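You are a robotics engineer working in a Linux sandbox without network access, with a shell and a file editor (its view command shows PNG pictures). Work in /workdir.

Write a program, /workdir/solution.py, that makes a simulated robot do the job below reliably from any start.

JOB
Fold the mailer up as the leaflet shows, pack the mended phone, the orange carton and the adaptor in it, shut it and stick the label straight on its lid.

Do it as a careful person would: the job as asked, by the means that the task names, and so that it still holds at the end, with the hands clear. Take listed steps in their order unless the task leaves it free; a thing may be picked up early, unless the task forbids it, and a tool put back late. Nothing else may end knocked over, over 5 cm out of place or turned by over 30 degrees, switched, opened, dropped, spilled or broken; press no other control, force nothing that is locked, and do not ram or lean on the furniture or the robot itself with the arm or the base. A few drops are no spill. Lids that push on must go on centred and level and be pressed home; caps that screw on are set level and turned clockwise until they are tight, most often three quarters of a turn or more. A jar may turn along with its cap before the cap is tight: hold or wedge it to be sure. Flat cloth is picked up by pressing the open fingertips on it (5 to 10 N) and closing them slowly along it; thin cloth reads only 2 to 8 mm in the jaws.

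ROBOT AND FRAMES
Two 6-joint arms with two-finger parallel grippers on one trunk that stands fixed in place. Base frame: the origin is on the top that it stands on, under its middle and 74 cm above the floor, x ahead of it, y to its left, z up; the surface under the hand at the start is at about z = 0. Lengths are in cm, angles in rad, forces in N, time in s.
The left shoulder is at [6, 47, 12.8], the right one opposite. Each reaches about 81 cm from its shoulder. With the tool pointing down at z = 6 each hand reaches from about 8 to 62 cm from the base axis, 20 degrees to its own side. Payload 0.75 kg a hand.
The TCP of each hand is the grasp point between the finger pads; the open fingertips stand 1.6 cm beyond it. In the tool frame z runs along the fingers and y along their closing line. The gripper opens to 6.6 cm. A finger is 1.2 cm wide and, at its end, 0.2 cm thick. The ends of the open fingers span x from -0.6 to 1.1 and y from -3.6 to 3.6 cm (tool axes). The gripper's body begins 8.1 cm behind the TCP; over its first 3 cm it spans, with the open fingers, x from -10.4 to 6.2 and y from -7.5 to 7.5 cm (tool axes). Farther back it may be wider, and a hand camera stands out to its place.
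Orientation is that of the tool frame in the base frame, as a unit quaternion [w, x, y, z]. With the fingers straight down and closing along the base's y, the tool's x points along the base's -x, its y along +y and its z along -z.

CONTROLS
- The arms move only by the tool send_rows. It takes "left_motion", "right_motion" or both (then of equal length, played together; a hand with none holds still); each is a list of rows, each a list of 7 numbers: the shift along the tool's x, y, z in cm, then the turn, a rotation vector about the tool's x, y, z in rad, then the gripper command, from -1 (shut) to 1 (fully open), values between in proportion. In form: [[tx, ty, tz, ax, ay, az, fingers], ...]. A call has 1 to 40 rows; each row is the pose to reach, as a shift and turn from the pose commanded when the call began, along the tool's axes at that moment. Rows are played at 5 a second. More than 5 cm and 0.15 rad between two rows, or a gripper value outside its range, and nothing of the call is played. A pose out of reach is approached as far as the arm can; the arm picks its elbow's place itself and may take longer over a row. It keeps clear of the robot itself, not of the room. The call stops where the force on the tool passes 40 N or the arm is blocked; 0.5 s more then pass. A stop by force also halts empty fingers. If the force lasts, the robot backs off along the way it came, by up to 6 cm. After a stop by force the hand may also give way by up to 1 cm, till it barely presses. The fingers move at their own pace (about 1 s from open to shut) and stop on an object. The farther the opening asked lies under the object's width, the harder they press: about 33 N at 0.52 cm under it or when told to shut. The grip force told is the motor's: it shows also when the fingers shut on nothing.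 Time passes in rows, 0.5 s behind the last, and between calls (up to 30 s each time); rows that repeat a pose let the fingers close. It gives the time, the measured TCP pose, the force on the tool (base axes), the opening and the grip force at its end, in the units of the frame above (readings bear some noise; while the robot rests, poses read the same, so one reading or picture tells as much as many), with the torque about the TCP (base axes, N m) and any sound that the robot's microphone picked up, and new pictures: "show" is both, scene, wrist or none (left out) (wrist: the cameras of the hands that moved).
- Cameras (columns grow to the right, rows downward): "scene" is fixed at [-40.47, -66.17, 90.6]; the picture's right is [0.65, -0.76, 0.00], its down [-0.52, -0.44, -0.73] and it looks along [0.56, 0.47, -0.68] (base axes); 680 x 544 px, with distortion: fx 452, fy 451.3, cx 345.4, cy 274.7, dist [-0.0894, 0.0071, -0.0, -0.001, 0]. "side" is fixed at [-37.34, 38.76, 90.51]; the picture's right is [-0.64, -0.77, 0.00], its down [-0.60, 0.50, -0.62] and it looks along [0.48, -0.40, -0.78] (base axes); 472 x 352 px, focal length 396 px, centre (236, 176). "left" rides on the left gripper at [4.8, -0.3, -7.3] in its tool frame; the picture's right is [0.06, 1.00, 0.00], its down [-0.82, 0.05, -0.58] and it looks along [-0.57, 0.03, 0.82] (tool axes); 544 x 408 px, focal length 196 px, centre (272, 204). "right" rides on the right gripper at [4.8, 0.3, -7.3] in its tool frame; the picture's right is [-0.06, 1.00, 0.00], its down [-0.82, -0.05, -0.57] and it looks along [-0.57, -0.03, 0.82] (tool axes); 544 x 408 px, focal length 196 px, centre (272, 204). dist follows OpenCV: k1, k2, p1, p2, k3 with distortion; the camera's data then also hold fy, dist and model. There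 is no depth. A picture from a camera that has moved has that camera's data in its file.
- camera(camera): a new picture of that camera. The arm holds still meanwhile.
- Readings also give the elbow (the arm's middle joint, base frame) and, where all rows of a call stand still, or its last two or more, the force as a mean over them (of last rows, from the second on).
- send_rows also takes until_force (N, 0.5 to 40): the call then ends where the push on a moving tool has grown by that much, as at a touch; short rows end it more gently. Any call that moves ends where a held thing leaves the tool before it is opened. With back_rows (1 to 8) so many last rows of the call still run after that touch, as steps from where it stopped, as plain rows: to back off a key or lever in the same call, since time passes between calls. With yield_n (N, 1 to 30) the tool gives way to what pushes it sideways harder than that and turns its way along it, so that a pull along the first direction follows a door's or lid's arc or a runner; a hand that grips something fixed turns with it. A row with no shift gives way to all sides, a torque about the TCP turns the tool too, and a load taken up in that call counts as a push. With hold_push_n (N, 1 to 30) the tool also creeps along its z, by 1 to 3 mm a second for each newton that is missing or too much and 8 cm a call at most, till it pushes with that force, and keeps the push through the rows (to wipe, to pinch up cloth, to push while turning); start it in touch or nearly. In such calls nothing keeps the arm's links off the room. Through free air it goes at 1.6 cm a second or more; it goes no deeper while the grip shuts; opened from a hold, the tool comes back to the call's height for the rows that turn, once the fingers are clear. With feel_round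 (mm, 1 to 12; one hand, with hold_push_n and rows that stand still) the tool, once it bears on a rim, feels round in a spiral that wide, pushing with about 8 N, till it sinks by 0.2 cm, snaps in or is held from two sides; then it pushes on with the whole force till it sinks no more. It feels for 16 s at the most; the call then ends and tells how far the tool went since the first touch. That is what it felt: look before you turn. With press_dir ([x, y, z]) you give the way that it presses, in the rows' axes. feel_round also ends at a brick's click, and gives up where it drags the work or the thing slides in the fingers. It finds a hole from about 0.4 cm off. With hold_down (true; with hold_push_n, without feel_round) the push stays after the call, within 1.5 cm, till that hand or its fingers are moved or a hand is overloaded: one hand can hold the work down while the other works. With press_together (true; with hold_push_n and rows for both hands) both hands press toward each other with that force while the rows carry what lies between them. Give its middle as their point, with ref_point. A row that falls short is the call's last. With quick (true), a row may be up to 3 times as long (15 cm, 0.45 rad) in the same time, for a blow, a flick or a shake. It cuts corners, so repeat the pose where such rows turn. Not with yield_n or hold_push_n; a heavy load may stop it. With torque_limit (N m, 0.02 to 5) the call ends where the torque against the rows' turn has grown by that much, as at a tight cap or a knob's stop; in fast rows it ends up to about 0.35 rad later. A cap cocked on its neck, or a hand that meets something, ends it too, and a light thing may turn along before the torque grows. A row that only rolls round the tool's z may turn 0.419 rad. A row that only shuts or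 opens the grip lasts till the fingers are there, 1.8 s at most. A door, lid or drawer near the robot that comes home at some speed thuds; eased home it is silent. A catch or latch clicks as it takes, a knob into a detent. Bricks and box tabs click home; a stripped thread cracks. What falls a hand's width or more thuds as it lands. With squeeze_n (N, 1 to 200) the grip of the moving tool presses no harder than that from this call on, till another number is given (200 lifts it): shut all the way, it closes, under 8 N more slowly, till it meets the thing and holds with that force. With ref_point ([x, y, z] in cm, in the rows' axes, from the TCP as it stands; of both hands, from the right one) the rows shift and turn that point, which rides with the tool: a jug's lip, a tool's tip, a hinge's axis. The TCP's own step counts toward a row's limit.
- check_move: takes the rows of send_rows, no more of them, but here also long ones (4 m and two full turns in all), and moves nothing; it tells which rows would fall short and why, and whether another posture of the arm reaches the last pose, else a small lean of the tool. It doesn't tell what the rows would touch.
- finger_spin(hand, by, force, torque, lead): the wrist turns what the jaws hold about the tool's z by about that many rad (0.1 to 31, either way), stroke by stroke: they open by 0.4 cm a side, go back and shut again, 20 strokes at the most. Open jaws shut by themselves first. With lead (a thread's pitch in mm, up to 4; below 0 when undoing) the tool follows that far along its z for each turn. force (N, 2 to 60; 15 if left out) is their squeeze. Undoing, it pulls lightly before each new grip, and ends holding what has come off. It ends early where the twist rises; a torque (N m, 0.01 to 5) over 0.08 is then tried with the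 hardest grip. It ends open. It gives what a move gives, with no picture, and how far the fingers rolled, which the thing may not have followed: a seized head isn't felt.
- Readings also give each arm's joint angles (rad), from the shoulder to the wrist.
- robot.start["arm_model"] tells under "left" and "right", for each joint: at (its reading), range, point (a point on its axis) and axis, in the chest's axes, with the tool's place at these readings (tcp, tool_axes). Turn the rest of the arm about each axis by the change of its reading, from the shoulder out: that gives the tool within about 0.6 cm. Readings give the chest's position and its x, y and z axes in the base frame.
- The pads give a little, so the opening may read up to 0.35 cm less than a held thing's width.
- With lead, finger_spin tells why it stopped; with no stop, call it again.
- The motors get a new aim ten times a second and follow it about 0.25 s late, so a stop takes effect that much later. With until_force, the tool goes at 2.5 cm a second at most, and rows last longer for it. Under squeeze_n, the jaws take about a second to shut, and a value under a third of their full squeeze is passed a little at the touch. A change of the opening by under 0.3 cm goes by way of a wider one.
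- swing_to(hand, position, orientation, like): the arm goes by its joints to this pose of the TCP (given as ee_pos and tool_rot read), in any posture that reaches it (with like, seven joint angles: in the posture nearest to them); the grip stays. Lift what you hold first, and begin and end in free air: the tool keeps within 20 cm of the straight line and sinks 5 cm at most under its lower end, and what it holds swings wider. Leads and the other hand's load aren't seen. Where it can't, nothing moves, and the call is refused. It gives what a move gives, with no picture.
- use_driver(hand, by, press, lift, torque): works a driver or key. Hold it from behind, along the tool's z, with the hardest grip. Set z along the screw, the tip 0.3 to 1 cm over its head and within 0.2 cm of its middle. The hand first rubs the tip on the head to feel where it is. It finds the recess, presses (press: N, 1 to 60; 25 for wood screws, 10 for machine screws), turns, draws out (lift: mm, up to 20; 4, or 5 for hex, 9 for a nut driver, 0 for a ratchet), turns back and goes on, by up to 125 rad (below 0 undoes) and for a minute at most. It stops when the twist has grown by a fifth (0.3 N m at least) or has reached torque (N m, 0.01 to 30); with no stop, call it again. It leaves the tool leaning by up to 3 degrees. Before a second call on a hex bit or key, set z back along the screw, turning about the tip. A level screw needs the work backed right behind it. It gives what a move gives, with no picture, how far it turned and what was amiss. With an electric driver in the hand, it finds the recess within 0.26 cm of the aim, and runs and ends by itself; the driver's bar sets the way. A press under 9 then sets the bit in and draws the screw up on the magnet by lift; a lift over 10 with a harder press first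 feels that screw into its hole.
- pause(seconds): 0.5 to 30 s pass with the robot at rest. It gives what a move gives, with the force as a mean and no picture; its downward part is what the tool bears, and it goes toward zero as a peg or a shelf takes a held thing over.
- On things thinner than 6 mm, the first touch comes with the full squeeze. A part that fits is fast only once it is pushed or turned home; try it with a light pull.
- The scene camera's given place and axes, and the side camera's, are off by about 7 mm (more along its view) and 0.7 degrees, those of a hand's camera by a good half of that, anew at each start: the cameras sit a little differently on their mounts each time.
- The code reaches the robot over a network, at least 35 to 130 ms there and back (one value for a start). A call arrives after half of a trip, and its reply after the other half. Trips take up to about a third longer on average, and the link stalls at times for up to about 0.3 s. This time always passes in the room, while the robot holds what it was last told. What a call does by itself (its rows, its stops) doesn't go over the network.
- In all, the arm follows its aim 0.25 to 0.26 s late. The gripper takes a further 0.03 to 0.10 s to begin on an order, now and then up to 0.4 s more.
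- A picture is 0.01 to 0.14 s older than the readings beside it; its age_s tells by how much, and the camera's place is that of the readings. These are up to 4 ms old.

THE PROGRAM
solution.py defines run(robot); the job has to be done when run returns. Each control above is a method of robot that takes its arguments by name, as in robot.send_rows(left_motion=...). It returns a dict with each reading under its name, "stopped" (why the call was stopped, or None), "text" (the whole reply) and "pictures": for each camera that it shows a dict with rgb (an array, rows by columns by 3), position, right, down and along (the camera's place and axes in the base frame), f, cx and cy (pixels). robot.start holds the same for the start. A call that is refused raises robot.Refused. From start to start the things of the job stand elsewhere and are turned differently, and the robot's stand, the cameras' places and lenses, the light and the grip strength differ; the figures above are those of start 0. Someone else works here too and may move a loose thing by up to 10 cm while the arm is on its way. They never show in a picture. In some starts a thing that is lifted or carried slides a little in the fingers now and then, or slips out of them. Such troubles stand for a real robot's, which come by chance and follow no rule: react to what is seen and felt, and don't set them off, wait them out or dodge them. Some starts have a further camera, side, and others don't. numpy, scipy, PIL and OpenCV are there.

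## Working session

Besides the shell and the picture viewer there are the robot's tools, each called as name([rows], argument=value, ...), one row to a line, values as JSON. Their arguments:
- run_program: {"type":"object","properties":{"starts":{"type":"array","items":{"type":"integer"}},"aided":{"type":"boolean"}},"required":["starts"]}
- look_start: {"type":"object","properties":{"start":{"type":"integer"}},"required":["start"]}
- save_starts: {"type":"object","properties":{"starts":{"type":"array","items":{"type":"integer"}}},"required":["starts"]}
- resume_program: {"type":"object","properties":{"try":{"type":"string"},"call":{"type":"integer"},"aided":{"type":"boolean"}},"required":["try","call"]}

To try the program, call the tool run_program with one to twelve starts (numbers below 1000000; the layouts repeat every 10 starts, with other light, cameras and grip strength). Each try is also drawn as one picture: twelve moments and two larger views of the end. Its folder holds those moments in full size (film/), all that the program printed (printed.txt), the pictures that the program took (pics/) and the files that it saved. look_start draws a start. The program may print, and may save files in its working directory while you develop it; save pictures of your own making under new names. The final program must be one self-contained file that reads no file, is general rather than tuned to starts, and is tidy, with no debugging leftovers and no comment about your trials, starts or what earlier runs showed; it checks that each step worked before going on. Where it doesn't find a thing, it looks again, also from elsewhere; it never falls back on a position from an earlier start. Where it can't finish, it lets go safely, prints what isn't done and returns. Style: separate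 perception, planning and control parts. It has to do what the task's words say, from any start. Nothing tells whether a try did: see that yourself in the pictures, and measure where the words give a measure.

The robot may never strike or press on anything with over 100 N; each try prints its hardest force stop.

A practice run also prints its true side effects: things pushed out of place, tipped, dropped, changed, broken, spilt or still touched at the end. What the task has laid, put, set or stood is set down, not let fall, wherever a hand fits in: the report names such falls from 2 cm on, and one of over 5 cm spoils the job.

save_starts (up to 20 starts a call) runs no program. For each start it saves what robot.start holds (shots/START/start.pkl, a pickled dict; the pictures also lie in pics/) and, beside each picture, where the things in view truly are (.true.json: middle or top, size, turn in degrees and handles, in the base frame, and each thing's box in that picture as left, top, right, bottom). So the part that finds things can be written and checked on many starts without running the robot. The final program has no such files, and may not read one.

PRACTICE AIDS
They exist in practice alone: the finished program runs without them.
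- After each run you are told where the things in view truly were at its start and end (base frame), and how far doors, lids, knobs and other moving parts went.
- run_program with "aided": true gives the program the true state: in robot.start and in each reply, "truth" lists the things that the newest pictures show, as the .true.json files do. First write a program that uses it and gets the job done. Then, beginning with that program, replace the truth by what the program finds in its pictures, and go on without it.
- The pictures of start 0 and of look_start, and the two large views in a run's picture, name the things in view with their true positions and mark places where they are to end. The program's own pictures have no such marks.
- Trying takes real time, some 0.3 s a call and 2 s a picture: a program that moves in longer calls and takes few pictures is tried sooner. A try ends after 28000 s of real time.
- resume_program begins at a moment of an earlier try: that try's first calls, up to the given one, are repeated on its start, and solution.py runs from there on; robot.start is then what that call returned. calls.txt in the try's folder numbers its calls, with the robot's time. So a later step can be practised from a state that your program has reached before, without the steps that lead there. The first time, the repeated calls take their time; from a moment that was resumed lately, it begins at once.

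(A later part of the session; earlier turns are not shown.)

run_program(starts=[600,601,602,603,604,605,606,607,608,609], aided=false)

```text
start 600: the program ran to its end; ended at 807 s after 561 calls; force stops 0; side effects: none; picture: runs/141_start600/film.png
truly, at the start (base frame, cm): mailer middle [14.5, -9.0, 0.2], turned -95.0 degrees; mended phone middle [5.2, 25.9, 0.8], turned -93.0 degrees; mailer inside top [14.9, -9.0, 0.3], turned -95.0 degrees; orange carton middle [20.1, 32.6, 0.8], turned -87.0 degrees; adaptor middle [17.3, 22.6, 1.1], turned -102.0 degrees; label middle [29.2, -42.6, 7.5], turned -127.0 degrees; mailer lid middle [33.7, -10.6, 0.2], turned to -0.0 degrees (shut 90.0, open 0.0); mailer tuck flap middle [42.8, -11.3, 0.2], turned to -0.0 degrees (shut 90.0, open 0.0); mailer back wall middle [24.2, -9.8, 0.2], turned to -0.0 degrees (shut 90.0, open 0.0); mailer right lid wing middle [32.7, -22.4, 0.2], turned to 0.0 degrees (shut 90.0, open 0.0); mailer left lid wing middle [34.7, 1.3, 0.2], turned to 0.0 degrees (shut 90.0, open 0.0); mailer right back ear middle [23.0, -22.5, 0.2], turned to 0.0 degrees (shut 90.0, open 0.0); mailer left back ear middle [25.1, 3.0, 0.2], turned to 0.0 degrees (shut 90.0, open 0.0); mailer right outer wall middle [13.3, -22.8, 0.2], turned to 0.0 degrees (shut 90.0, open 0.0); mailer left outer wall middle [15.6, 4.9, 0.2], turned to 0.0 degrees (shut 90.0, open 0.0); mailer left inner wall middle [16.3, 12.6, 0.2], turned to 0.0 degrees (shut 90.0, open 0.0)
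truly, at the end (base frame, cm): mailer middle [28.1, 2.7, 0.2], turned -90.0 degrees; label middle [28.2, 2.8, 7.2], turned -90.0 degrees; mailer left wall top middle [28.0, 12.7, 7.3], turned to 82.4 degrees (shut 90.0, open 0.0); label feeder middle [32.2, -44.9, 3.8], turned -127.0 degrees; mailer left outer wall middle [28.0, 13.0, 3.7], turned to 89.7 degrees (shut 90.0, open 0.0); mailer left front ear middle [24.3, 12.7, 3.8], turned to 89.5 degrees (shut 90.0, open 0.0); mailer left lid wing middle [28.1, 11.6, 4.4], turned to 95.6 degrees (shut 90.0, open 0.0); mailer left inner wall middle [28.0, 12.3, 3.8], turned to 97.0 degrees (shut 90.0, open 0.0); mailer right wall top middle [28.1, -7.4, 7.3], turned to 82.3 degrees (shut 90.0, open 0.0); mailer right outer wall middle [28.1, -7.7, 3.7], turned to 89.7 degrees (shut 90.0, open 0.0); mailer right front ear middle [24.4, -7.4, 3.8], turned to 89.5 degrees (shut 90.0, open 0.0); mailer right inner wall middle [28.1, -7.0, 3.8], turned to 97.0 degrees (shut 90.0, open 0.0); mailer lid middle [28.1, 2.7, 7.0], turned to 91.1 degrees (shut 90.0, open 0.0); mailer tuck flap middle [22.2, 2.6, 3.6], turned to 88.4 degrees (shut 90.0, open 0.0); mailer front wall middle [21.5, 2.6, 3.7], turned to 83.8 degrees (shut 90.0, open 0.0); mailer back wall middle [34.2, 2.7, 3.7], turned to 91.1 degrees (shut 90.0, open 0.0)
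truly, parts that move: mailer lid turns from 90 (shut) to 0 (open) degrees: -0 at the start, -13.7 to 91.2 on the way, 91.1 at the end; mailer tuck flap turns from 90 (shut) to 0 (open) degrees: -0 at the start, -0 to 109 on the way, 88.4 at the end; mailer back wall turns from 90 (shut) to 0 (open) degrees: -0 at the start, -0 to 138.2 on the way, 91.1 at the end; mailer right lid wing turns from 90 (shut) to 0 (open) degrees: 0 at the start, 0 to 172 on the way, 91.8 at the end; mailer left lid wing turns from 90 (shut) to 0 (open) degrees: 0 at the start, 0 to 172 on the way, 95.6 at the end; mailer right back ear turns from 90 (shut) to 0 (open) degrees: 0 at the start, -101.3 to 166.3 on the way, 89.6 at the end; mailer left back ear turns from 90 (shut) to 0 (open) degrees: 0 at the start, -6.5 to 166.5 on the way, 89.6 at the end; mailer right outer wall turns from 90 (shut) to 0 (open) degrees: 0 at the start, -3.8 to 90.6 on the way, 89.7 at the end
The mailer is folded, packed, shut and labelled.

start 601: the program ran to its end; ended at 831 s after 604 calls; force stops 0; side effects: none; picture: runs/141_start601/film.png
truly, at the start (base frame, cm): mailer middle [22.3, -12.7, 0.2], turned -68.0 degrees; mended phone middle [5.1, 24.5, 0.8], turned -90.0 degrees; mailer inside top [22.7, -12.5, 0.3], turned -68.0 degrees; orange carton middle [21.1, 25.7, 0.8], turned -109.0 degrees; adaptor middle [26.9, 18.1, 1.1], turned -100.0 degrees; label middle [26.1, -48.7, 7.5], turned -98.0 degrees; mailer right back ear middle [35.9, -20.9, 0.2], turned to 0.0 degrees (shut 90.0, open 0.0); mailer left lid wing middle [35.7, 5.6, 0.2], turned to 0.0 degrees (shut 90.0, open 0.0); mailer right lid wing middle [44.6, -16.4, 0.2], turned to 0.0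 degrees (shut 90.0, open 0.0); mailer right outer wall middle [27.5, -25.5, 0.2], turned to 0.0 degrees (shut 90.0, open 0.0); mailer right wall top middle [29.0, -29.1, 0.2], turned to 0.0 degrees (shut 90.0, open 0.0); mailer left back ear middle [26.4, 2.8, 0.2], turned to 0.0 degrees (shut 90.0, open 0.0); mailer back wall middle [31.3, -9.0, 0.2], turned to -0.0 degrees (shut 90.0, open 0.0); mailer right inner wall middle [30.4, -32.7, 0.2], turned to 0.0 degrees (shut 90.0, open 0.0); mailer lid middle [40.1, -5.4, 0.2], turned to -0.0 degrees (shut 90.0, open 0.0); mailer left inner wall middle [14.2, 7.4, 0.2], turned to 0.0 degrees (shut 90.0, open 0.0)
truly, at the end (base frame, cm): mailer middle [27.7, 2.2, 0.2], turned -89.0 degrees; label middle [27.9, 2.3, 7.2], turned -89.0 degrees; mailer left wall top middle [27.6, 12.2, 7.3], turned to 81.0 degrees (shut 90.0, open 0.0); mailer left outer wall middle [27.6, 12.5, 3.7], turned to 89.7 degrees (shut 90.0, open 0.0); mailer left front ear middle [23.8, 12.1, 3.8], turned to 89.5 degrees (shut 90.0, open 0.0); mailer left lid wing middle [27.7, 11.2, 4.4], turned to 93.9 degrees (shut 90.0, open 0.0); mailer left inner wall middle [27.6, 11.8, 3.9], turned to 98.4 degrees (shut 90.0, open 0.0); mailer right wall top middle [27.9, -7.8, 7.3], turned to 80.2 degrees (shut 90.0, open 0.0); label feeder middle [29.9, -49.2, 3.8], turned -98.0 degrees; mailer right outer wall middle [27.9, -8.2, 3.7], turned to 89.7 degrees (shut 90.0, open 0.0); mailer right front ear middle [24.1, -7.9, 3.8], turned to 89.5 degrees (shut 90.0, open 0.0); mailer right inner wall middle [27.9, -7.5, 3.9], turned to 99.2 degrees (shut 90.0, open 0.0); mailer lid middle [27.8, 2.2, 7.0], turned to 91.1 degrees (shut 90.0, open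 0.0); mailer tuck flap middle [21.8, 2.1, 3.6], turned to 88.4 degrees (shut 90.0, open 0.0); mailer front wall middle [21.2, 2.1, 3.7], turned to 84.0 degrees (shut 90.0, open 0.0); mailer back wall middle [33.8, 2.3, 3.7], turned to 91.1 degrees (shut 90.0, open 0.0)
truly, parts that move: mailer right back ear turns from 90 (shut) to 0 (open) degrees: 0 at the start, -101.3 to 166.9 on the way, 89.7 at the end; mailer left lid wing turns from 90 (shut) to 0 (open) degrees: 0 at the start, 0 to 172 on the way, 93.9 at the end; mailer right lid wing turns from 90 (shut) to 0 (open) degrees: 0 at the start, 0 to 171.1 on the way, 90.6 at the end; mailer right outer wall turns from 90 (shut) to 0 (open) degrees: 0 at the start, 0 to 90.6 on the way, 89.7 at the end; mailer right wall top turns from 90 (shut) to 0 (open) degrees: 0 at the start, -0.4 to 89.1 on the way, 80.2 at the end; mailer left back ear turns from 90 (shut) to 0 (open) degrees: 0 at the start, -5.2 to 166.8 on the way, 89.7 at the end; mailer back wall turns from 90 (shut) to 0 (open) degrees: -0 at the start, -0 to 137.4 on the way, 91.1 at the end; mailer right inner wall turns from 90 (shut) to 0 (open) degrees: 0 at the start, -0.5 to 110.1 on the way, 99.2 at the end
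take the label: not yet as it should be.
The mailer is folded, packed, shut and labelled.

start 602: the program ran to its end; ended at 797 s after 595 calls; force stops 0; side effects: none; picture: runs/141_start602/film.png
truly, at the start (base frame, cm): mailer middle [19.9, -4.8, 0.2], turned -102.0 degrees; mended phone middle [6.2, 21.9, 0.8], turned -108.0 degrees; mailer inside top [20.3, -4.9, 0.3], turned -102.0 degrees; orange carton middle [6.2, 33.3, 0.8], turned -110.0 degrees; adaptor middle [27.7, 23.9, 1.1], turned -108.0 degrees; label middle [24.0, -46.6, 7.5], turned -78.0 degrees; mailer lid middle [38.7, -8.9, 0.2], turned to -0.0 degrees (shut 90.0, open 0.0); mailer back wall middle [29.4, -6.9, 0.2], turned to -0.0 degrees (shut 90.0, open 0.0); mailer right lid wing middle [36.2, -20.5, 0.2], turned to 0.0 degrees (shut 90.0, open 0.0); mailer right back ear middle [26.6, -19.3, 0.2], turned to 0.0 degrees (shut 90.0, open 0.0); mailer tuck flap middle [47.7, -10.9, 0.2], turned to -0.0 degrees (shut 90.0, open 0.0); mailer left lid wing middle [41.3, 2.6, 0.2], turned to 0.0 degrees (shut 90.0, open 0.0); mailer left back ear middle [32.0, 5.6, 0.2], turned to 0.0 degrees (shut 90.0, open 0.0); mailer right outer wall middle [17.0, -18.4, 0.2], turned to 0.0 degrees (shut 90.0, open 0.0); mailer left inner wall middle [24.6, 16.3, 0.2], turned to 0.0 degrees (shut 90.0, open 0.0); mailer left wall top middle [23.7, 12.5, 0.2], turned to 0.0 degrees (shut 90.0, open 0.0)
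truly, at the end (base frame, cm): mailer middle [27.9, 2.8, 0.2], turned -89.0 degrees; label middle [28.2, 2.8, 7.2], turned -89.0 degrees; mailer left wall top middle [27.7, 12.8, 7.3], turned to 79.8 degrees (shut 90.0, open 0.0); label feeder middle [27.7, -45.8, 3.8], turned -78.0 degrees; mailer left outer wall middle [27.7, 13.2, 3.7], turned to 89.7 degrees (shut 90.0, open 0.0); mailer left lid wing middle [27.8, 11.8, 4.4], turned to 93.9 degrees (shut 90.0, open 0.0); mailer left inner wall middle [27.7, 12.4, 3.9], turned to 99.5 degrees (shut 90.0, open 0.0); mailer right wall top middle [28.2, -7.2, 7.3], turned to 82.6 degrees (shut 90.0, open 0.0); mailer right outer wall middle [28.2, -7.5, 3.7], turned to 89.7 degrees (shut 90.0, open 0.0); mailer right front ear middle [24.5, -7.3, 3.8], turned to 89.5 degrees (shut 90.0, open 0.0); mailer right inner wall middle [28.2, -6.8, 3.8], turned to 96.8 degrees (shut 90.0, open 0.0); mailer lid middle [28.0, 2.8, 7.0], turned to 91.1 degrees (shut 90.0, open 0.0); mailer tuck flap middle [22.0, 2.7, 3.6], turned to 88.4 degrees (shut 90.0, open 0.0); mailer front wall middle [21.5, 2.6, 3.7], turned to 85.5 degrees (shut 90.0, open 0.0); leaflet middle [49.4, -51.1, 13.3], turned -83.0 degrees; mailer back wall middle [34.0, 3.0, 3.7], turned to 91.1 degrees (shut 90.0, open 0.0)
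truly, parts that move: mailer lid turns from 90 (shut) to 0 (open) degrees: -0 at the start, -14.4 to 91.2 on the way, 91.1 at the end; mailer back wall turns from 90 (shut) to 0 (open) degrees: -0 at the start, -0 to 138.1 on the way, 91.1 at the end; mailer right lid wing turns from 90 (shut) to 0 (open) degrees: 0 at the start, 0 to 172 on the way, 91.5 at the end; mailer right back ear turns from 90 (shut) to 0 (open) degrees: 0 at the start, -101.3 to 165.9 on the way, 89.8 at the end; mailer tuck flap turns from 90 (shut) to 0 (open) degrees: -0 at the start, -0.4 to 108.6 on the way, 88.4 at the end; mailer left lid wing turns from 90 (shut) to 0 (open) degrees: 0 at the start, -0.2 to 172 on the way, 93.9 at the end; mailer left back ear turns from 90 (shut) to 0 (open) degrees: 0 at the start, -6.4 to 166 on the way, 89.5 at the end; mailer right outer wall turns from 90 (shut) to 0 (open) degrees: 0 at the start, -2.2 to 90.5 on the way, 89.7 at the end
pack the phone: a move ended early: stopped in row 3 (left hand): the held thing left the tool; the commanded pose is now the measured one.
The mailer is folded, packed, shut and labelled.

start 603: the program ran to its end; ended at 782 s after 558 calls; force stops 0; side effects: none; picture: runs/141_start603/film.png
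truly, at the start (base frame, cm): mailer middle [16.6, -5.7, 0.2], turned -101.0 degrees; mended phone middle [4.4, 19.4, 0.8], turned -62.0 degrees; mailer inside top [17.0, -5.8, 0.3], turned -101.0 degrees; orange carton middle [26.3, 31.7, 0.8], turned -95.0 degrees; adaptor middle [20.0, 24.0, 1.1], turned -110.0 degrees; label middle [26.4, -45.7, 7.5], turned -69.0 degrees; mailer back wall middle [26.2, -7.6, 0.2], turned to -0.0 degrees (shut 90.0, open 0.0); mailer left inner wall middle [20.9, 15.5, 0.2], turned to 0.0 degrees (shut 90.0, open 0.0); mailer lid middle [35.5, -9.5, 0.2], turned to -0.0 degrees (shut 90.0, open 0.0); mailer left wall top middle [20.2, 11.7, 0.2], turned to 0.0 degrees (shut 90.0, open 0.0); mailer left back ear middle [28.5, 4.9, 0.2], turned to 0.0 degrees (shut 90.0, open 0.0); mailer left lid wing middle [37.9, 2.1, 0.2], turned to 0.0 degrees (shut 90.0, open 0.0); mailer right back ear middle [23.5, -20.1, 0.2], turned to 0.0 degrees (shut 90.0, open 0.0); mailer right lid wing middle [33.2, -21.1, 0.2], turned to 0.0 degrees (shut 90.0, open 0.0); mailer left outer wall middle [19.4, 7.9, 0.2], turned to 0.0 degrees (shut 90.0, open 0.0); mailer tuck flap middle [44.5, -11.3, 0.2], turned to -0.0 degrees (shut 90.0, open 0.0)
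truly, at the end (base frame, cm): mailer middle [27.6, 2.9, 0.2], turned -89.0 degrees; label middle [27.9, 3.1, 7.2], turned -89.0 degrees; mailer left wall top middle [27.4, 12.9, 7.3], turned to 82.7 degrees (shut 90.0, open 0.0); label feeder middle [30.0, -44.4, 3.8], turned -69.0 degrees; mailer left outer wall middle [27.4, 13.2, 3.7], turned to 89.7 degrees (shut 90.0, open 0.0); mailer left lid wing middle [27.6, 11.8, 4.4], turned to 95.1 degrees (shut 90.0, open 0.0); mailer left inner wall middle [27.4, 12.5, 3.8], turned to 96.7 degrees (shut 90.0, open 0.0); mailer right wall top middle [27.8, -7.2, 7.3], turned to 81.2 degrees (shut 90.0, open 0.0); mailer right outer wall middle [27.8, -7.5, 3.7], turned to 89.7 degrees (shut 90.0, open 0.0); mailer right front ear middle [24.0, -7.2, 3.8], turned to 89.6 degrees (shut 90.0, open 0.0); mailer right inner wall middle [27.8, -6.8, 3.9], turned to 98.2 degrees (shut 90.0, open 0.0); mailer lid middle [27.7, 2.9, 7.0], turned to 91.1 degrees (shut 90.0, open 0.0); mailer tuck flap middle [21.7, 2.7, 3.6], turned to 88.4 degrees (shut 90.0, open 0.0); mailer front wall middle [21.1, 2.7, 3.7], turned to 83.8 degrees (shut 90.0, open 0.0); leaflet middle [51.8, -48.1, 13.3], turned -92.0 degrees; mailer back wall middle [33.7, 3.0, 3.7], turned to 91.1 degrees (shut 90.0, open 0.0)
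truly, parts that move: mailer back wall turns from 90 (shut) to 0 (open) degrees: -0 at the start, -0 to 138.2 on the way, 91.1 at the end; mailer left inner wall turns from 90 (shut) to 0 (open) degrees: 0 at the start, 0 to 110.1 on the way, 96.7 at the end; mailer lid turns from 90 (shut) to 0 (open) degrees: -0 at the start, -14.7 to 91.2 on the way, 91.1 at the end; mailer left wall top turns from 90 (shut) to 0 (open) degrees: 0 at the start, -0.1 to 92.3 on the way, 82.7 at the end; mailer left back ear turns from 90 (shut) to 0 (open) degrees: 0 at the start, -6.5 to 166.9 on the way, 89.8 at the end; mailer left lid wing turns from 90 (shut) to 0 (open) degrees: 0 at the start, 0 to 172 on the way, 95.1 at the end; mailer right back ear turns from 90 (shut) to 0 (open) degrees: 0 at the start, -102.2 to 169 on the way, 89.6 at the end; mailer right lid wing turns from 90 (shut) to 0 (open) degrees: 0 at the start, 0 to 172 on the way, 91.5 at the end
The mailer is folded, packed, shut and labelled.

start 604: the program ran to its end; ended at 810 s after 581 calls; force stops 0; side effects: none; picture: runs/141_start604/film.png
truly, at the start (base frame, cm): mailer middle [17.5, -6.2, 0.2], turned -90.0 degrees; mended phone middle [5.6, 23.2, 0.8], turned -80.0 degrees; mailer inside top [17.9, -6.2, 0.3], turned -90.0 degrees; orange carton middle [15.2, 32.7, 0.8], turned -48.0 degrees; adaptor middle [33.2, 15.6, 1.1], turned -78.0 degrees; label middle [29.4, -33.5, 7.5], turned -90.0 degrees; mailer lid middle [36.8, -6.2, 0.2], turned to -0.0 degrees (shut 90.0, open 0.0); mailer back wall middle [27.3, -6.2, 0.2], turned to -0.0 degrees (shut 90.0, open 0.0); mailer right lid wing middle [36.8, -18.0, 0.2], turned to 0.0 degrees (shut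 90.0, open 0.0); mailer right back ear middle [27.1, -18.9, 0.2], turned to 0.0 degrees (shut 90.0, open 0.0); mailer tuck flap middle [46.0, -6.2, 0.2], turned to -0.0 degrees (shut 90.0, open 0.0); mailer left lid wing middle [36.8, 5.7, 0.2], turned to 0.0 degrees (shut 90.0, open 0.0); mailer left back ear middle [27.1, 6.6, 0.2], turned to 0.0 degrees (shut 90.0, open 0.0); mailer right outer wall middle [17.5, -20.1, 0.2], turned to 0.0 degrees (shut 90.0, open 0.0); label feeder middle [33.2, -33.4, 3.8], turned -90.0 degrees; mailer left inner wall middle [17.6, 15.5, 0.2], turned to 0.0 degrees (shut 90.0, open 0.0)
truly, at the end (base frame, cm): mailer middle [27.7, 2.3, 0.2], turned -90.0 degrees; label middle [27.8, 2.6, 7.2], turned -90.0 degrees; label feeder middle [33.2, -33.4, 3.8], turned -90.0 degrees; mailer left wall top middle [27.6, 12.4, 7.3], turned to 81.3 degrees (shut 90.0, open 0.0); mailer left outer wall middle [27.6, 12.7, 3.7], turned to 89.7 degrees (shut 90.0, open 0.0); mailer left front ear middle [23.8, 12.3, 3.9], turned to 89.5 degrees (shut 90.0, open 0.0); mailer left lid wing middle [27.7, 11.3, 4.4], turned to 95.2 degrees (shut 90.0, open 0.0); mailer left inner wall middle [27.6, 12.0, 3.9], turned to 98.0 degrees (shut 90.0, open 0.0); mailer right wall top middle [27.7, -7.7, 7.3], turned to 81.7 degrees (shut 90.0, open 0.0); mailer right outer wall middle [27.7, -8.0, 3.7], turned to 89.7 degrees (shut 90.0, open 0.0); mailer right front ear middle [24.0, -7.7, 3.9], turned to 89.5 degrees (shut 90.0, open 0.0); mailer right inner wall middle [27.7, -7.3, 3.9], turned to 97.7 degrees (shut 90.0, open 0.0); mailer lid middle [27.7, 2.3, 7.0], turned to 91.1 degrees (shut 90.0, open 0.0); leaflet middle [51.1, -49.6,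 13.3], turned -92.0 degrees; mailer tuck flap middle [21.8, 2.3, 3.6], turned to 88.4 degrees (shut 90.0, open 0.0); mailer front wall middle [21.1, 2.3, 3.7], turned to 83.8 degrees (shut 90.0, open 0.0)
truly, parts that move: mailer lid turns from 90 (shut) to 0 (open) degrees: -0 at the start, -15 to 91.2 on the way, 91.1 at the end; mailer back wall turns from 90 (shut) to 0 (open) degrees: -0 at the start, -0 to 137.7 on the way, 91.1 at the end; mailer right lid wing turns from 90 (shut) to 0 (open) degrees: 0 at the start, 0 to 172 on the way, 90.1 at the end; mailer right back ear turns from 90 (shut) to 0 (open) degrees: 0 at the start, -100.5 to 168.5 on the way, 89.7 at the end; mailer tuck flap turns from 90 (shut) to 0 (open) degrees: -0 at the start, -0 to 107.6 on the way, 88.4 at the end; mailer left lid wing turns from 90 (shut) to 0 (open) degrees: 0 at the start, 0 to 172 on the way, 95.2 at the end; mailer left back ear turns from 90 (shut) to 0 (open) degrees: 0 at the start, -5.6 to 164.9 on the way, 89.6 at the end; mailer right outer wall turns from 90 (shut) to 0 (open) degrees: 0 at the start, -3.5 to 90.4 on the way, 89.7 at the end
The mailer is folded, packed, shut and labelled.

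start 605: the program ran to its end; ended at 799 s after 560 calls; force stops 0; side effects: none; picture: runs/141_start605/film.png
truly, at the start (base frame, cm): mailer middle [16.9, -6.4, 0.2], turned -104.0 degrees; mended phone middle [6.3, 23.5, 0.8], turned -69.0 degrees; mailer inside top [17.2, -6.5, 0.3], turned -104.0 degrees; orange carton middle [23.7, 32.3, 0.8], turned -108.0 degrees; adaptor middle [29.1, 22.3, 1.1], turned -113.0 degrees; label middle [26.9, -36.3, 7.5], turned -99.0 degrees; mailer lid middle [35.5, -11.1, 0.2], turned to -0.0 degrees (shut 90.0, open 0.0); mailer back wall middle [26.3, -8.8, 0.2], turned to -0.0 degrees (shut 90.0, open 0.0); mailer left lid wing middle [38.4, 0.5, 0.2], turned to 0.0 degrees (shut 90.0, open 0.0); mailer tuck flap middle [44.4, -13.3, 0.2], turned to -0.0 degrees (shut 90.0, open 0.0); mailer left back ear middle [29.2, 3.6, 0.2], turned to 0.0 degrees (shut 90.0, open 0.0); mailer right lid wing middle [32.7, -22.6, 0.2], turned to 0.0 degrees (shut 90.0, open 0.0); mailer right back ear middle [23.1, -21.1, 0.2], turned to 0.0 degrees (shut 90.0, open 0.0); mailer left inner wall middle [22.0, 14.5, 0.2], turned to 0.0 degrees (shut 90.0, open 0.0); mailer left outer wall middle [20.2, 7.0, 0.2], turned to 0.0 degrees (shut 90.0, open 0.0); mailer left wall top middle [21.1, 10.8, 0.2], turned to 0.0 degrees (shut 90.0, open 0.0)
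truly, at the end (base frame, cm): label middle [28.3, 2.3, 7.2], turned -91.0 degrees; label feeder middle [30.7, -36.9, 3.8], turned -98.0 degrees; mailer left wall top middle [27.9, 12.2, 7.3], turned to 82.2 degrees (shut 90.0, open 0.0); mailer left outer wall middle [27.9, 12.5, 3.7], turned to 89.7 degrees (shut 90.0, open 0.0); mailer left front ear middle [24.2, 12.3, 3.8], turned to 89.5 degrees (shut 90.0, open 0.0); mailer left lid wing middle [28.0, 11.2, 4.4], turned to 93.2 degrees (shut 90.0, open 0.0); mailer left inner wall middle [27.9, 11.8, 3.8], turned to 97.1 degrees (shut 90.0, open 0.0); mailer right wall top middle [27.7, -7.8, 7.3], turned to 82.4 degrees (shut 90.0, open 0.0); mailer right outer wall middle [27.7, -8.2, 3.7], turned to 89.7 degrees (shut 90.0, open 0.0); mailer right front ear middle [23.9, -7.8, 3.8], turned to 89.5 degrees (shut 90.0, open 0.0); mailer right inner wall middle [27.7, -7.4, 3.8], turned to 97.0 degrees (shut 90.0, open 0.0); mailer lid middle [27.8, 2.2, 7.0], turned to 91.1 degrees (shut 90.0, open 0.0); leaflet middle [50.6, -46.7, 13.3], turned -93.0 degrees; mailer tuck flap middle [21.9, 2.3, 3.6], turned to 88.4 degrees (shut 90.0, open 0.0); mailer front wall middle [21.3, 2.3, 3.7], turned to 84.0 degrees (shut 90.0, open 0.0); mailer back wall middle [33.9, 2.1, 3.7], turned to 91.1 degrees (shut 90.0, open 0.0)
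truly, parts that move: mailer lid turns from 90 (shut) to 0 (open) degrees: -0 at the start, -13.8 to 91.2 on the way, 91.1 at the end; mailer back wall turns from 90 (shut) to 0 (open) degrees: -0 at the start, -0 to 137.4 on the way, 91.1 at the end; mailer left lid wing turns from 90 (shut) to 0 (open) degrees: 0 at the start, 0 to 170.4 on the way, 93.2 at the end; mailer tuck flap turns from 90 (shut) to 0 (open) degrees: -0 at the start, -0.1 to 109.2 on the way, 88.4 at the end; mailer left back ear turns from 90 (shut) to 0 (open) degrees: 0 at the start, -5.1 to 165.7 on the way, 89.7 at the end; mailer right lid wing turns from 90 (shut) to 0 (open) degrees: 0 at the start, 0 to 172 on the way, 89.9 at the end; mailer right back ear turns from 90 (shut) to 0 (open) degrees: 0 at the start, -100.7 to 168 on the way, 89.7 at the end; mailer left inner wall turns from 90 (shut) to 0 (open) degrees: 0 at the start, -0.1 to 108.6 on the way, 97.1 at the end
The mailer is folded, packed, shut and labelled.

start 606: the program ran to its end; ended at 798 s after 577 calls; force stops 0; side effects: none; picture: runs/141_start606/film.png
truly, at the start (base frame, cm): mailer middle [20.8, -0.5, 0.2], turned -53.0 degrees; mended phone middle [2.7, 24.6, 0.8], turned -94.0 degrees; mailer inside top [21.1, -0.3, 0.3], turned -53.0 degrees; orange carton middle [20.5, 35.6, 0.8], turned -48.0 degrees; adaptor middle [17.8, 23.4, 1.1], turned -104.0 degrees; label middle [27.7, -48.2, 7.5], turned -124.0 degrees; mailer right back ear middle [36.1, -5.0, 0.2], turned to 0.0 degrees (shut 90.0, open 0.0); mailer right outer wall middle [29.1, -11.7, 0.2], turned to 0.0 degrees (shut 90.0, open 0.0); mailer right lid wing middle [43.3, 1.5, 0.2], turned to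 0.0 degrees (shut 90.0, open 0.0); mailer right wall top middle [31.4, -14.8, 0.2], turned to 0.0 degrees (shut 90.0, open 0.0); mailer back wall middle [28.6, 5.3, 0.2], turned to -0.0 degrees (shut 90.0, open 0.0); mailer right inner wall middle [33.7, -17.9, 0.2], turned to 0.0 degrees (shut 90.0, open 0.0); mailer lid middle [36.2, 11.0, 0.2], turned to -0.0 degrees (shut 90.0, open 0.0); mailer right front ear middle [20.7, -16.5, 0.2], turned to -0.0 degrees (shut 90.0, open 0.0); mailer left lid wing middle [29.2, 20.5, 0.2], turned to 0.0 degrees (shut 90.0, open 0.0); mailer tuck flap middle [43.6, 16.5, 0.2], turned to -0.0 degrees (shut 90.0, open 0.0)
truly, at the end (base frame, cm): mailer middle [27.5, 2.2, 0.2], turned -90.0 degrees; label middle [27.6, 2.4, 7.2], turned -91.0 degrees; mailer left wall top middle [27.5, 12.2, 7.3], turned to 81.0 degrees (shut 90.0, open 0.0); mailer left outer wall middle [27.5, 12.5, 3.7], turned to 89.7 degrees (shut 90.0, open 0.0); mailer left lid wing middle [27.6, 11.3, 4.4], turned to 91.9 degrees (shut 90.0, open 0.0); mailer left inner wall middle [27.5, 11.8, 3.9], turned to 98.3 degrees (shut 90.0, open 0.0); mailer right wall top middle [27.5, -7.8, 7.3], turned to 81.1 degrees (shut 90.0, open 0.0); label feeder middle [30.9, -50.3, 3.8], turned -124.0 degrees; mailer right outer wall middle [27.5, -8.2, 3.7], turned to 89.7 degrees (shut 90.0, open 0.0); mailer right front ear middle [23.7, -7.8, 3.9], turned to 89.9 degrees (shut 90.0, open 0.0); mailer right inner wall middle [27.5, -7.5, 3.9], turned to 98.3 degrees (shut 90.0, open 0.0); mailer lid middle [27.5, 2.2, 7.0], turned to 91.1 degrees (shut 90.0, open 0.0); leaflet middle [51.3, -46.6, 13.3], turned -87.0 degrees; mailer tuck flap middle [21.6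, 2.2, 3.6], turned to 88.4 degrees (shut 90.0, open 0.0); mailer front wall middle [20.9, 2.2, 3.7], turned to 83.6 degrees (shut 90.0, open 0.0); mailer back wall middle [33.5, 2.2, 3.7], turned to 91.1 degrees (shut 90.0, open 0.0)
truly, parts that move: mailer right back ear turns from 90 (shut) to 0 (open) degrees: 0 at the start, -101.3 to 169.4 on the way, 89.7 at the end; mailer right outer wall turns from 90 (shut) to 0 (open) degrees: 0 at the start, 0 to 90.6 on the way, 89.7 at the end; mailer right lid wing turns from 90 (shut) to 0 (open) degrees: 0 at the start, 0 to 170.5 on the way, 90.3 at the end; mailer right wall top turns from 90 (shut) to 0 (open) degrees: 0 at the start, -1.2 to 87.4 on the way, 81.1 at the end; mailer back wall turns from 90 (shut) to 0 (open) degrees: -0 at the start, -0 to 137.3 on the way, 91.1 at the end; mailer right inner wall turns from 90 (shut) to 0 (open) degrees: 0 at the start, -1.3 to 110 on the way, 98.3 at the end; mailer lid turns from 90 (shut) to 0 (open) degrees: -0 at the start, -14.2 to 91.2 on the way, 91.1 at the end; mailer right front ear turns from 90 (shut) to 0 (open) degrees: -0 at the start, -7.8 to 171.4 on the way, 89.9 at the end
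The mailer is folded, packed, shut and labelled.

start 607: the program ran to its end; ended at 806 s after 576 calls; force stops 0; side effects: none; picture: runs/141_start607/film.png
truly, at the start (base frame, cm): mailer middle [16.4, -10.8, 0.2], turned -92.0 degrees; mended phone middle [5.5, 20.3, 0.8], turned -87.0 degrees; mailer inside top [16.8, -10.8, 0.3], turned -92.0 degrees; orange carton middle [19.4, 35.7, 0.8], turned -118.0 degrees; adaptor middle [18.6, 23.0, 1.1], turned -79.0 degrees; label middle [24.1, -40.2, 9.0], turned -82.0 degrees; mailer lid middle [35.6, -11.3, 0.2], turned to 0.0 degrees (shut 90.0, open 0.0); mailer back wall middle [26.1, -11.1, 0.2], turned to 0.0 degrees (shut 90.0, open 0.0); mailer right lid wing middle [35.3, -23.2, 0.2], turned to 0.0 degrees (shut 90.0, open 0.0); mailer right back ear middle [25.6, -23.8, 0.2], turned to 0.0 degrees (shut 90.0, open 0.0); mailer tuck flap middle [44.8, -11.6, 0.2], turned to 0.0 degrees (shut 90.0, open 0.0); mailer left lid wing middle [36.0, 0.5, 0.2], turned to 0.0 degrees (shut 90.0, open 0.0); mailer left back ear middle [26.3, 1.7, 0.2], turned to 0.0 degrees (shut 90.0, open 0.0); mailer right outer wall middle [16.0, -24.7, 0.2], turned to 0.0 degrees (shut 90.0, open 0.0); mailer right wall top middle [15.9, -28.6, 0.2], turned to 0.0 degrees (shut 90.0, open 0.0); label feeder middle [27.4, -39.9, 3.8], turned -82.0 degrees
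truly, at the end (base frame, cm): mailer middle [28.0, 2.5, 0.2], turned -89.0 degrees; label middle [28.4, 2.7, 7.2], turned -89.0 degrees; label feeder middle [27.4, -39.9, 3.8], turned -82.0 degrees; mailer left wall top middle [27.8, 12.5, 7.3], turned to 80.8 degrees (shut 90.0, open 0.0); mailer left outer wall middle [27.8, 12.8, 3.7], turned to 89.7 degrees (shut 90.0, open 0.0); mailer left inner wall middle [27.8, 12.1, 3.9], turned to 98.5 degrees (shut 90.0, open 0.0); mailer left lid wing middle [28.1, 11.4, 4.4], turned to 95.0 degrees (shut 90.0, open 0.0); mailer right wall top middle [28.1, -7.6, 7.3], turned to 81.5 degrees (shut 90.0, open 0.0); mailer right outer wall middle [28.1, -7.9, 3.7], turned to 89.7 degrees (shut 90.0, open 0.0); mailer right front ear middle [24.3, -7.6, 3.9], turned to 89.8 degrees (shut 90.0, open 0.0); mailer right lid wing middle [28.4, -6.8, 4.4], turned to 89.8 degrees (shut 90.0, open 0.0); mailer right inner wall middle [28.1, -7.2, 3.9], turned to 97.9 degrees (shut 90.0, open 0.0); mailer lid middle [28.2, 2.5, 7.0], turned to 92.4 degrees (shut 90.0, open 0.0); leaflet middle [50.2, -46.8, 13.3], turned -89.0 degrees; mailer tuck flap middle [22.2, 2.4, 3.6], turned to 86.9 degrees (shut 90.0, open 0.0); mailer front wall middle [21.4, 2.4, 3.7], turned to 83.7 degrees (shut 90.0, open 0.0)
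truly, parts that move: mailer lid turns from 90 (shut) to 0 (open) degrees: 0 at the start, -12.8 to 92.6 on the way, 92.4 at the end; mailer back wall turns from 90 (shut) to 0 (open) degrees: 0 at the start, 0 to 137.2 on the way, 89.8 at the end; mailer right lid wing turns from 90 (shut) to 0 (open) degrees: 0 at the start, 0 to 170.3 on the way, 89.8 at the end; mailer right back ear turns from 90 (shut) to 0 (open) degrees: 0 at the start, -101.5 to 167 on the way, 89.7 at the end; mailer tuck flap turns from 90 (shut) to 0 (open) degrees: 0 at the start, 0 to 106.9 on the way, 86.9 at the end; mailer left lid wing turns from 90 (shut) to 0 (open) degrees: 0 at the start, 0 to 172 on the way, 95 at the end; mailer left back ear turns from 90 (shut) to 0 (open) degrees: 0 at the start, -4.9 to 165.9 on the way, 89.6 at the end; mailer right outer wall turns from 90 (shut) to 0 (open) degrees: 0 at the start, -2.4 to 90.5 on the way, 89.7 at the end
The mailer is folded, packed, shut and labelled.

start 608: the program ran to its end; ended at 816 s after 584 calls; force stops 0; side effects: none; picture: runs/141_start608/film.png
truly, at the start (base frame, cm): mailer middle [17.7, -13.5, 0.2], turned -56.0 degrees; mended phone middle [4.7, 22.7, 0.8], turned -65.0 degrees; mailer inside top [18.0, -13.2, 0.3], turned -56.0 degrees; orange carton middle [19.8, 30.6, 0.8], turned -80.0 degrees; adaptor middle [25.9, 20.4, 1.1], turned -87.0 degrees; label middle [23.8, -50.4, 7.5], turned -77.0 degrees; mailer tuck flap middle [41.2, 2.5, 0.2], turned to -0.0 degrees (shut 90.0, open 0.0); mailer left lid wing middle [27.0, 7.2, 0.2], turned to 0.0 degrees (shut 90.0, open 0.0); mailer lid middle [33.6, -2.7, 0.2], turned to -0.0 degrees (shut 90.0, open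 0.0); mailer right back ear middle [32.8, -18.7, 0.2], turned to 0.0 degrees (shut 90.0, open 0.0); mailer right outer wall middle [25.5, -25.0, 0.2], turned to 0.0 degrees (shut 90.0, open 0.0); mailer right wall top middle [27.7, -28.2, 0.2], turned to 0.0 degrees (shut 90.0, open 0.0); mailer left back ear middle [18.4, 2.5, 0.2], turned to 0.0 degrees (shut 90.0, open 0.0); mailer back wall middle [25.7, -8.0, 0.2], turned to -0.0 degrees (shut 90.0, open 0.0); mailer right inner wall middle [29.8, -31.4, 0.2], turned to 0.0 degrees (shut 90.0, open 0.0); mailer right lid wing middle [40.3, -12.5, 0.2], turned to 0.0 degrees (shut 90.0, open 0.0)
truly, at the end (base frame, cm): mailer middle [27.9, 2.3, 0.2], turned -89.0 degrees; label middle [27.9, 2.3, 7.2], turned -90.0 degrees; mailer left wall top middle [27.8, 12.4, 7.3], turned to 82.3 degrees (shut 90.0, open 0.0); mailer left outer wall middle [27.8, 12.7, 3.7], turned to 89.7 degrees (shut 90.0, open 0.0); mailer left front ear middle [24.0, 12.3, 3.9], turned to 89.9 degrees (shut 90.0, open 0.0); mailer left lid wing middle [27.9, 11.3, 4.4], turned to 95.3 degrees (shut 90.0, open 0.0); mailer left inner wall middle [27.8, 12.0, 3.8], turned to 97.1 degrees (shut 90.0, open 0.0); mailer right wall top middle [28.0, -7.7, 7.3], turned to 83.0 degrees (shut 90.0, open 0.0); label feeder middle [27.5, -49.5, 3.8], turned -77.0 degrees; mailer right outer wall middle [28.0, -8.0, 3.7], turned to 89.7 degrees (shut 90.0, open 0.0); mailer right front ear middle [24.2, -7.7, 3.9], turned to 89.9 degrees (shut 90.0, open 0.0); mailer right inner wall middle [28.0, -7.3, 3.8], turned to 96.3 degrees (shut 90.0, open 0.0); mailer lid middle [27.9, 2.3, 7.0], turned to 91.1 degrees (shut 90.0, open 0.0); leaflet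 middle [48.8, -48.6, 13.3], turned -83.0 degrees; mailer tuck flap middle [22.0, 2.3, 3.6], turned to 88.4 degrees (shut 90.0, open 0.0); mailer front wall middle [21.4, 2.3, 3.7], turned to 83.8 degrees (shut 90.0, open 0.0)
truly, parts that move: mailer tuck flap turns from 90 (shut) to 0 (open) degrees: -0 at the start, -0.5 to 109.1 on the way, 88.4 at the end; mailer left lid wing turns from 90 (shut) to 0 (open) degrees: 0 at the start, 0 to 172 on the way, 95.3 at the end; mailer lid turns from 90 (shut) to 0 (open) degrees: -0 at the start, -13 to 91.2 on the way, 91.1 at the end; mailer right back ear turns from 90 (shut) to 0 (open) degrees: 0 at the start, -101 to 166.6 on the way, 89.6 at the end; mailer right outer wall turns from 90 (shut) to 0 (open) degrees: 0 at the start, -1.8 to 90.6 on the way, 89.7 at the end; mailer right wall top turns from 90 (shut) to 0 (open) degrees: 0 at the start, -1.6 to 89 on the way, 83 at the end; mailer left back ear turns from 90 (shut) to 0 (open) degrees: 0 at the start, -5.5 to 163.8 on the way, 89.5 at the end; mailer back wall turns from 90 (shut) to 0 (open) degrees: -0 at the start, -0 to 137.6 on the way, 91.1 at the end
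take the label: not yet as it should be.
The mailer is folded, packed, shut and labelled.

start 609: the program ran to its end; ended at 851 s after 639 calls; force stops 0; side effects: none; picture: runs/141_start609/film.png
truly, at the start (base frame, cm): mailer middle [24.7, -4.0, 0.2], turned -118.0 degrees; mended phone middle [6.5, 25.7, 0.8], turned -79.0 degrees; mailer inside top [25.0, -4.2, 0.3], turned -118.0 degrees; orange carton middle [30.3, 26.9, 0.8], turned -83.0 degrees; adaptor middle [19.7, 19.6, 1.1], turned -99.0 degrees; label middle [26.3, -40.2, 7.5], turned -63.0 degrees; mailer back wall middle [33.3, -8.5, 0.2], turned to -0.0 degrees (shut 90.0, open 0.0); mailer lid middle [41.7, -13.0, 0.2], turned to -0.0 degrees (shut 90.0, open 0.0); mailer left back ear middle [39.1, 2.8, 0.2], turned to 0.0 degrees (shut 90.0, open 0.0); mailer left lid wing middle [47.3, -2.5, 0.2], turned to 0.0 degrees (shut 90.0, open 0.0); mailer right back ear middle [27.2, -19.7, 0.2], turned to 0.0 degrees (shut 90.0, open 0.0); mailer left outer wall middle [31.2, 8.3, 0.2], turned to 0.0 degrees (shut 90.0, open 0.0); mailer right lid wing middle [36.2, -23.5, 0.2], turned to 0.0 degrees (shut 90.0, open 0.0); mailer tuck flap middle [49.8, -17.3, 0.2], turned to -0.0 degrees (shut 90.0, open 0.0); mailer left wall top middle [33.0, 11.8, 0.2], turned to 0.0 degrees (shut 90.0, open 0.0); mailer right outer wall middle [18.2, -16.2, 0.2], turned to 0.0 degrees (shut 90.0, open 0.0)
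truly, at the end (base frame, cm): mailer middle [27.9, 2.6, 0.2], turned -89.0 degrees; label middle [28.2, 2.6, 7.2], turned -89.0 degrees; label feeder middle [29.7, -38.5, 3.8], turned -63.0 degrees; mailer left wall top middle [27.7, 12.6, 7.3], turned to 81.0 degrees (shut 90.0, open 0.0); mailer left outer wall middle [27.7, 12.9, 3.7], turned to 89.7 degrees (shut 90.0, open 0.0); mailer left front ear middle [24.0, 12.6, 3.8], turned to 89.5 degrees (shut 90.0, open 0.0); mailer left lid wing middle [27.8, 11.6, 4.4], turned to 93.7 degrees (shut 90.0, open 0.0); mailer left inner wall middle [27.7, 12.2, 3.9], turned to 98.3 degrees (shut 90.0, open 0.0); mailer right wall top middle [28.0, -7.4, 7.3], turned to 82.9 degrees (shut 90.0, open 0.0); mailer right outer wall middle [28.0, -7.8, 3.7], turned to 89.7 degrees (shut 90.0, open 0.0); mailer right front ear middle [24.3, -7.5, 3.8], turned to 89.5 degrees (shut 90.0, open 0.0); mailer right inner wall middle [28.0, -7.0, 3.8], turned to 96.5 degrees (shut 90.0, open 0.0); mailer lid middle [27.9, 2.6, 7.0], turned to 91.1 degrees (shut 90.0, open 0.0); leaflet middle [49.6, -49.1, 13.3], turned -88.0 degrees; mailer tuck flap middle [22.0, 2.5, 3.6], turned to 88.4 degrees (shut 90.0, open 0.0); mailer front wall middle [21.4, 2.5, 3.7], turned to 84.7 degrees (shut 90.0, open 0.0)
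truly, parts that move: mailer back wall turns from 90 (shut) to 0 (open) degrees: -0 at the start, -0 to 138.1 on the way, 91.1 at the end; mailer lid turns from 90 (shut) to 0 (open) degrees: -0 at the start, -14.1 to 91.2 on the way, 91.1 at the end; mailer left back ear turns from 90 (shut) to 0 (open) degrees: 0 at the start, -6.3 to 166 on the way, 89.5 at the end; mailer left lid wing turns from 90 (shut) to 0 (open) degrees: 0 at the start, 0 to 172 on the way, 93.7 at the end; mailer right back ear turns from 90 (shut) to 0 (open) degrees: 0 at the start, -102 to 168.7 on the way, 89.8 at the end; mailer left outer wall turns from 90 (shut) to 0 (open) degrees: 0 at the start, 0 to 90.4 on the way, 89.7 at the end; mailer right lid wing turns from 90 (shut) to 0 (open) degrees: 0 at the start, 0 to 165.2 on the way, 89.2 at the end; mailer tuck flap turns from 90 (shut) to 0 (open) degrees: -0 at the start, -0 to 106.9 on the way, 88.4 at the end
roll the right side over: not yet as it should be.
The mailer is folded, packed, shut and labelled.
```

View /workdir/runs/141_start602/film.png

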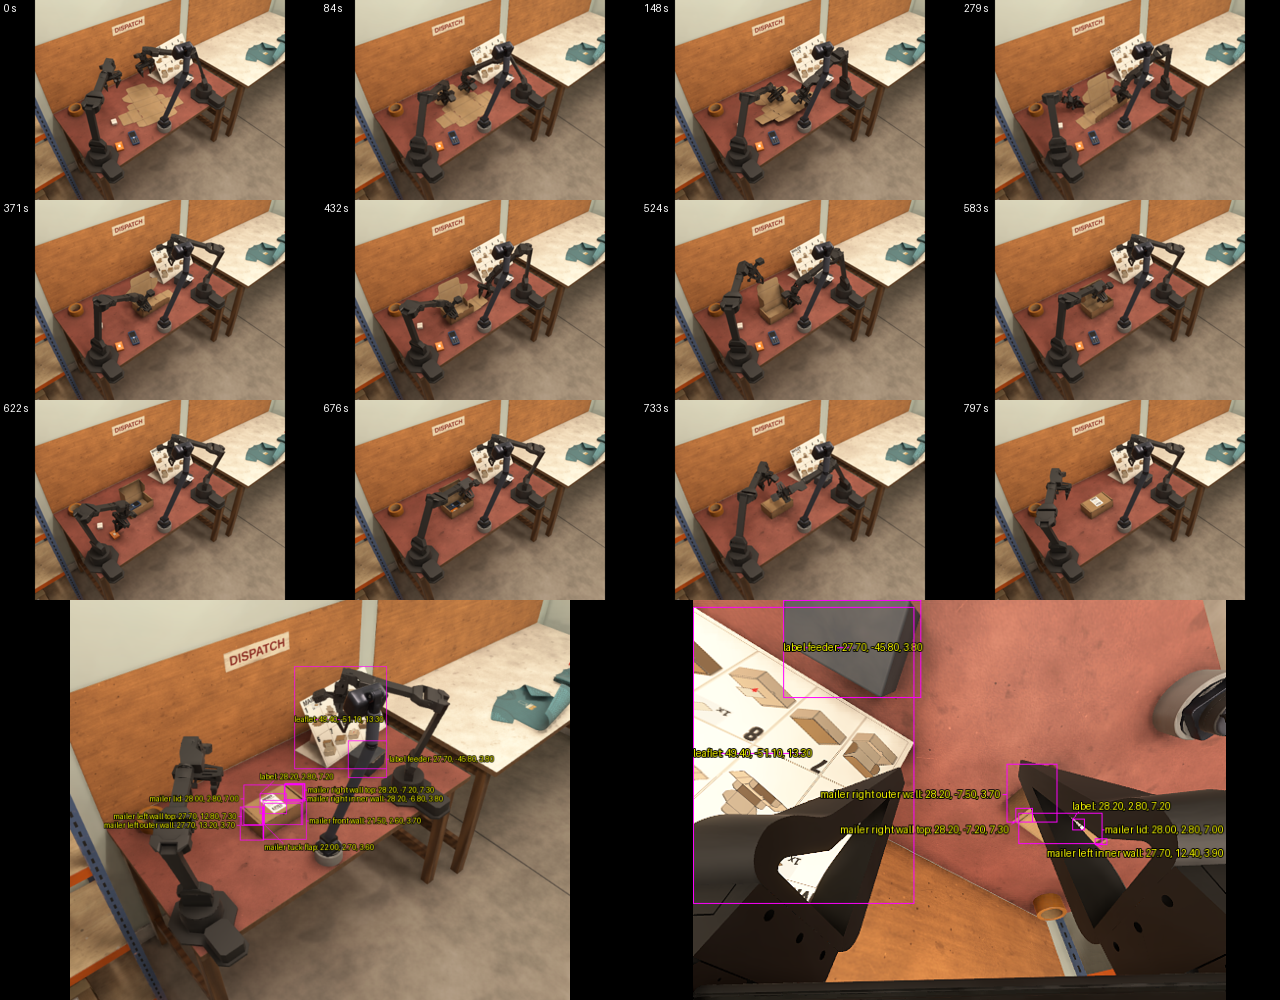

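```bash
cd /workdir && cat mt.py; grep -n -i "left the tool" runs/141_start602/calls.txt | cut -c1-300; ls runs/141_start602/pics | grep png | awk '{printf "%s ", $1}' | cut -c1-4000; cat runs/141_start602/printed.txt
```

```text
import sys,cv2,numpy as np,glob
run,cols=sys.argv[1],int(sys.argv[2]); ims=[]
for n in sys.argv[3:]:
    f=glob.glob(f'/workdir/runs/{run}/pics/{n}*.png')[0]; im=cv2.resize(cv2.imread(f),(544,408)); cv2.putText(im,n,(5,20),0,.7,(0,255,255),2); ims.append(im)
while len(ims)%cols: ims.append(ims[0]*0)
cv2.imwrite('/workdir/pics/a.png',np.vstack([np.hstack(ims[i:i+cols]) for i in range(0,len(ims),cols)]))
000_left.png 000_right.png 000_scene.png 000_side.png 003_scene.png 004_side.png 005_left.png 006_right.png 008_left.png 011_left.png 013_left.png 016_left.png 019_left.png 023_right.png 025_right.png 028_right.png 030_right.png 033_right.png 035_scene.png 036_side.png 037_scene.png 038_side.png 040_right.png 041_scene.png 042_side.png 044_left.png 047_left.png 050_left.png 064_scene.png 065_side.png 066_left.png 067_right.png 073_scene.png 074_side.png 075_left.png 076_right.png 084_scene.png 085_side.png 086_left.png 087_right.png 119_scene.png 120_side.png 121_left.png 122_right.png 133_scene.png 134_side.png 135_left.png 136_right.png 139_scene.png 140_side.png 141_left.png 142_right.png 147_scene.png 148_side.png 149_left.png 150_right.png 157_scene.png 158_side.png 159_left.png 160_right.png 163_scene.png 164_side.png 165_left.png 166_right.png 171_scene.png 172_side.png 173_left.png 174_right.png 180_scene.png 181_side.png 182_left.png 183_right.png 191_scene.png 192_side.png 193_left.png 194_right.png 196_scene.png 197_side.png 198_left.png 199_right.png 202_scene.png 203_side.png 204_left.png 205_right.png 212_scene.png 213_side.png 214_left.png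 215_right.png 229_scene.png 230_side.png 231_left.png 232_right.png 239_scene.png 240_side.png 241_left.png 242_right.png 249_scene.png 250_side.png 251_left.png 252_right.png 260_scene.png 261_side.png 262_left.png 263_right.png 265_scene.png 266_side.png 267_left.png 268_right.png 272_scene.png 273_side.png 274_left.png 275_right.png 277_scene.png 278_side.png 279_left.png 280_right.png 287_scene.png 288_side.png 289_left.png 290_right.png 300_scene.png 301_side.png 302_left.png 303_right.png 305_scene.png 306_side.png 307_left.png 308_right.png 315_scene.png 316_side.png 317_left.png 318_right.png 324_scene.png 325_side.png 326_left.png 327_right.png 334_scene.png 335_side.png 336_left.png 337_right.png 345_scene.png 346_side.png 347_left.png 348_right.png 350_scene.png 351_side.png 352_left.png 353_right.png 357_scene.png 358_side.png 359_left.png 360_right.png 362_scene.png 363_side.png 364_left.png 365_right.png 373_scene.png 374_side.png 375_left.png 376_right.png 386_scene.png 387_side.png 388_left.png 389_right.png 405_scene.png 406_side.png 407_left.png 408_right.png 411_scene.png 412_side.png 413_left.png 414_right.png 419_scene.png 420_side.png 421_left.png 422_right.png 426_scene.png 427_side.png 428_left.png 429_right.png 431_scene.png 432_side.png 433_left.png 434_right.png 441_left.png 443_left.png 455_scene.png 456_side.png 457_left.png 458_right.png 461_scene.png 462_side.png 463_left.png 464_right.png 465_scene.png 466_side.png 468_left.png 471_left.png 473_left.png 478_scene.png 479_side.png 480_left.png 481_right.png 487_scene.png 488_side.png 489_left.png 490_right.png 495_scene.png 496_side.png 498_left.png 501_left.png 503_left.png 508_scene.png 509_side.png 510_left.png 511_right.png 517_scene.png 518_side.png 519_left.png 520_right.png 523_left.png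 525_left.png 530_scene.png 531_side.png 532_left.png 533_right.png 539_scene.png 540_side.png 541_left.png 542_right.png 544_scene.png 545_side.png 546_left.png 547_right.png 553_scene.png 554_side.png 555_left.png 556_right.png 558_right.png 569_right.png 574_left.png 576_left.png 577_scene.png 578_side.png 579_left.png 580_right.png 616_scene.png 617_side.png 618_left.png 619_right.png 
pack the phone: a move ended early: stopped in row 3 (left hand): the held thing left the tool; the commanded pose is now the measured one.
The mailer is folded, packed, shut and labelled.
```

```bash
cd /workdir && sed -n 440,470p runs/141_start602/calls.txt | cut -c1-220; python3 mt.py 141_start602 3 443_left 456_side 457_left 463_left 489_left 519_left
```

```text
440 587.6 s camera
441 590.5 s send_rows
442 591.3 s send_rows
443 591.3 s camera
444 592.5 s send_rows
445 592.6 s camera
446 594.2 s send_rows
447 596.6 s send_rows
448 597.7 s send_rows
449 600.7 s send_rows
450 600.7 s camera
451 600.8 s camera
452 600.8 s camera
453 600.9 s camera
454 603.5 s send_rows
455 604.5 s send_rows
456 606.5 s send_rows
457 607.6 s send_rows
458 609.4 s send_rows
459 609.4 s camera
460 609.5 s camera
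461 609.5 s camera
462 609.6 s camera
463 613.8 s send_rows
464 615.2 s send_rows
465 620.2 s send_rows
466 622.4 s send_rows
467 622.4 s camera
468 622.5 s camera
469 624.7 s send_rows
470 624.7 s camera
```

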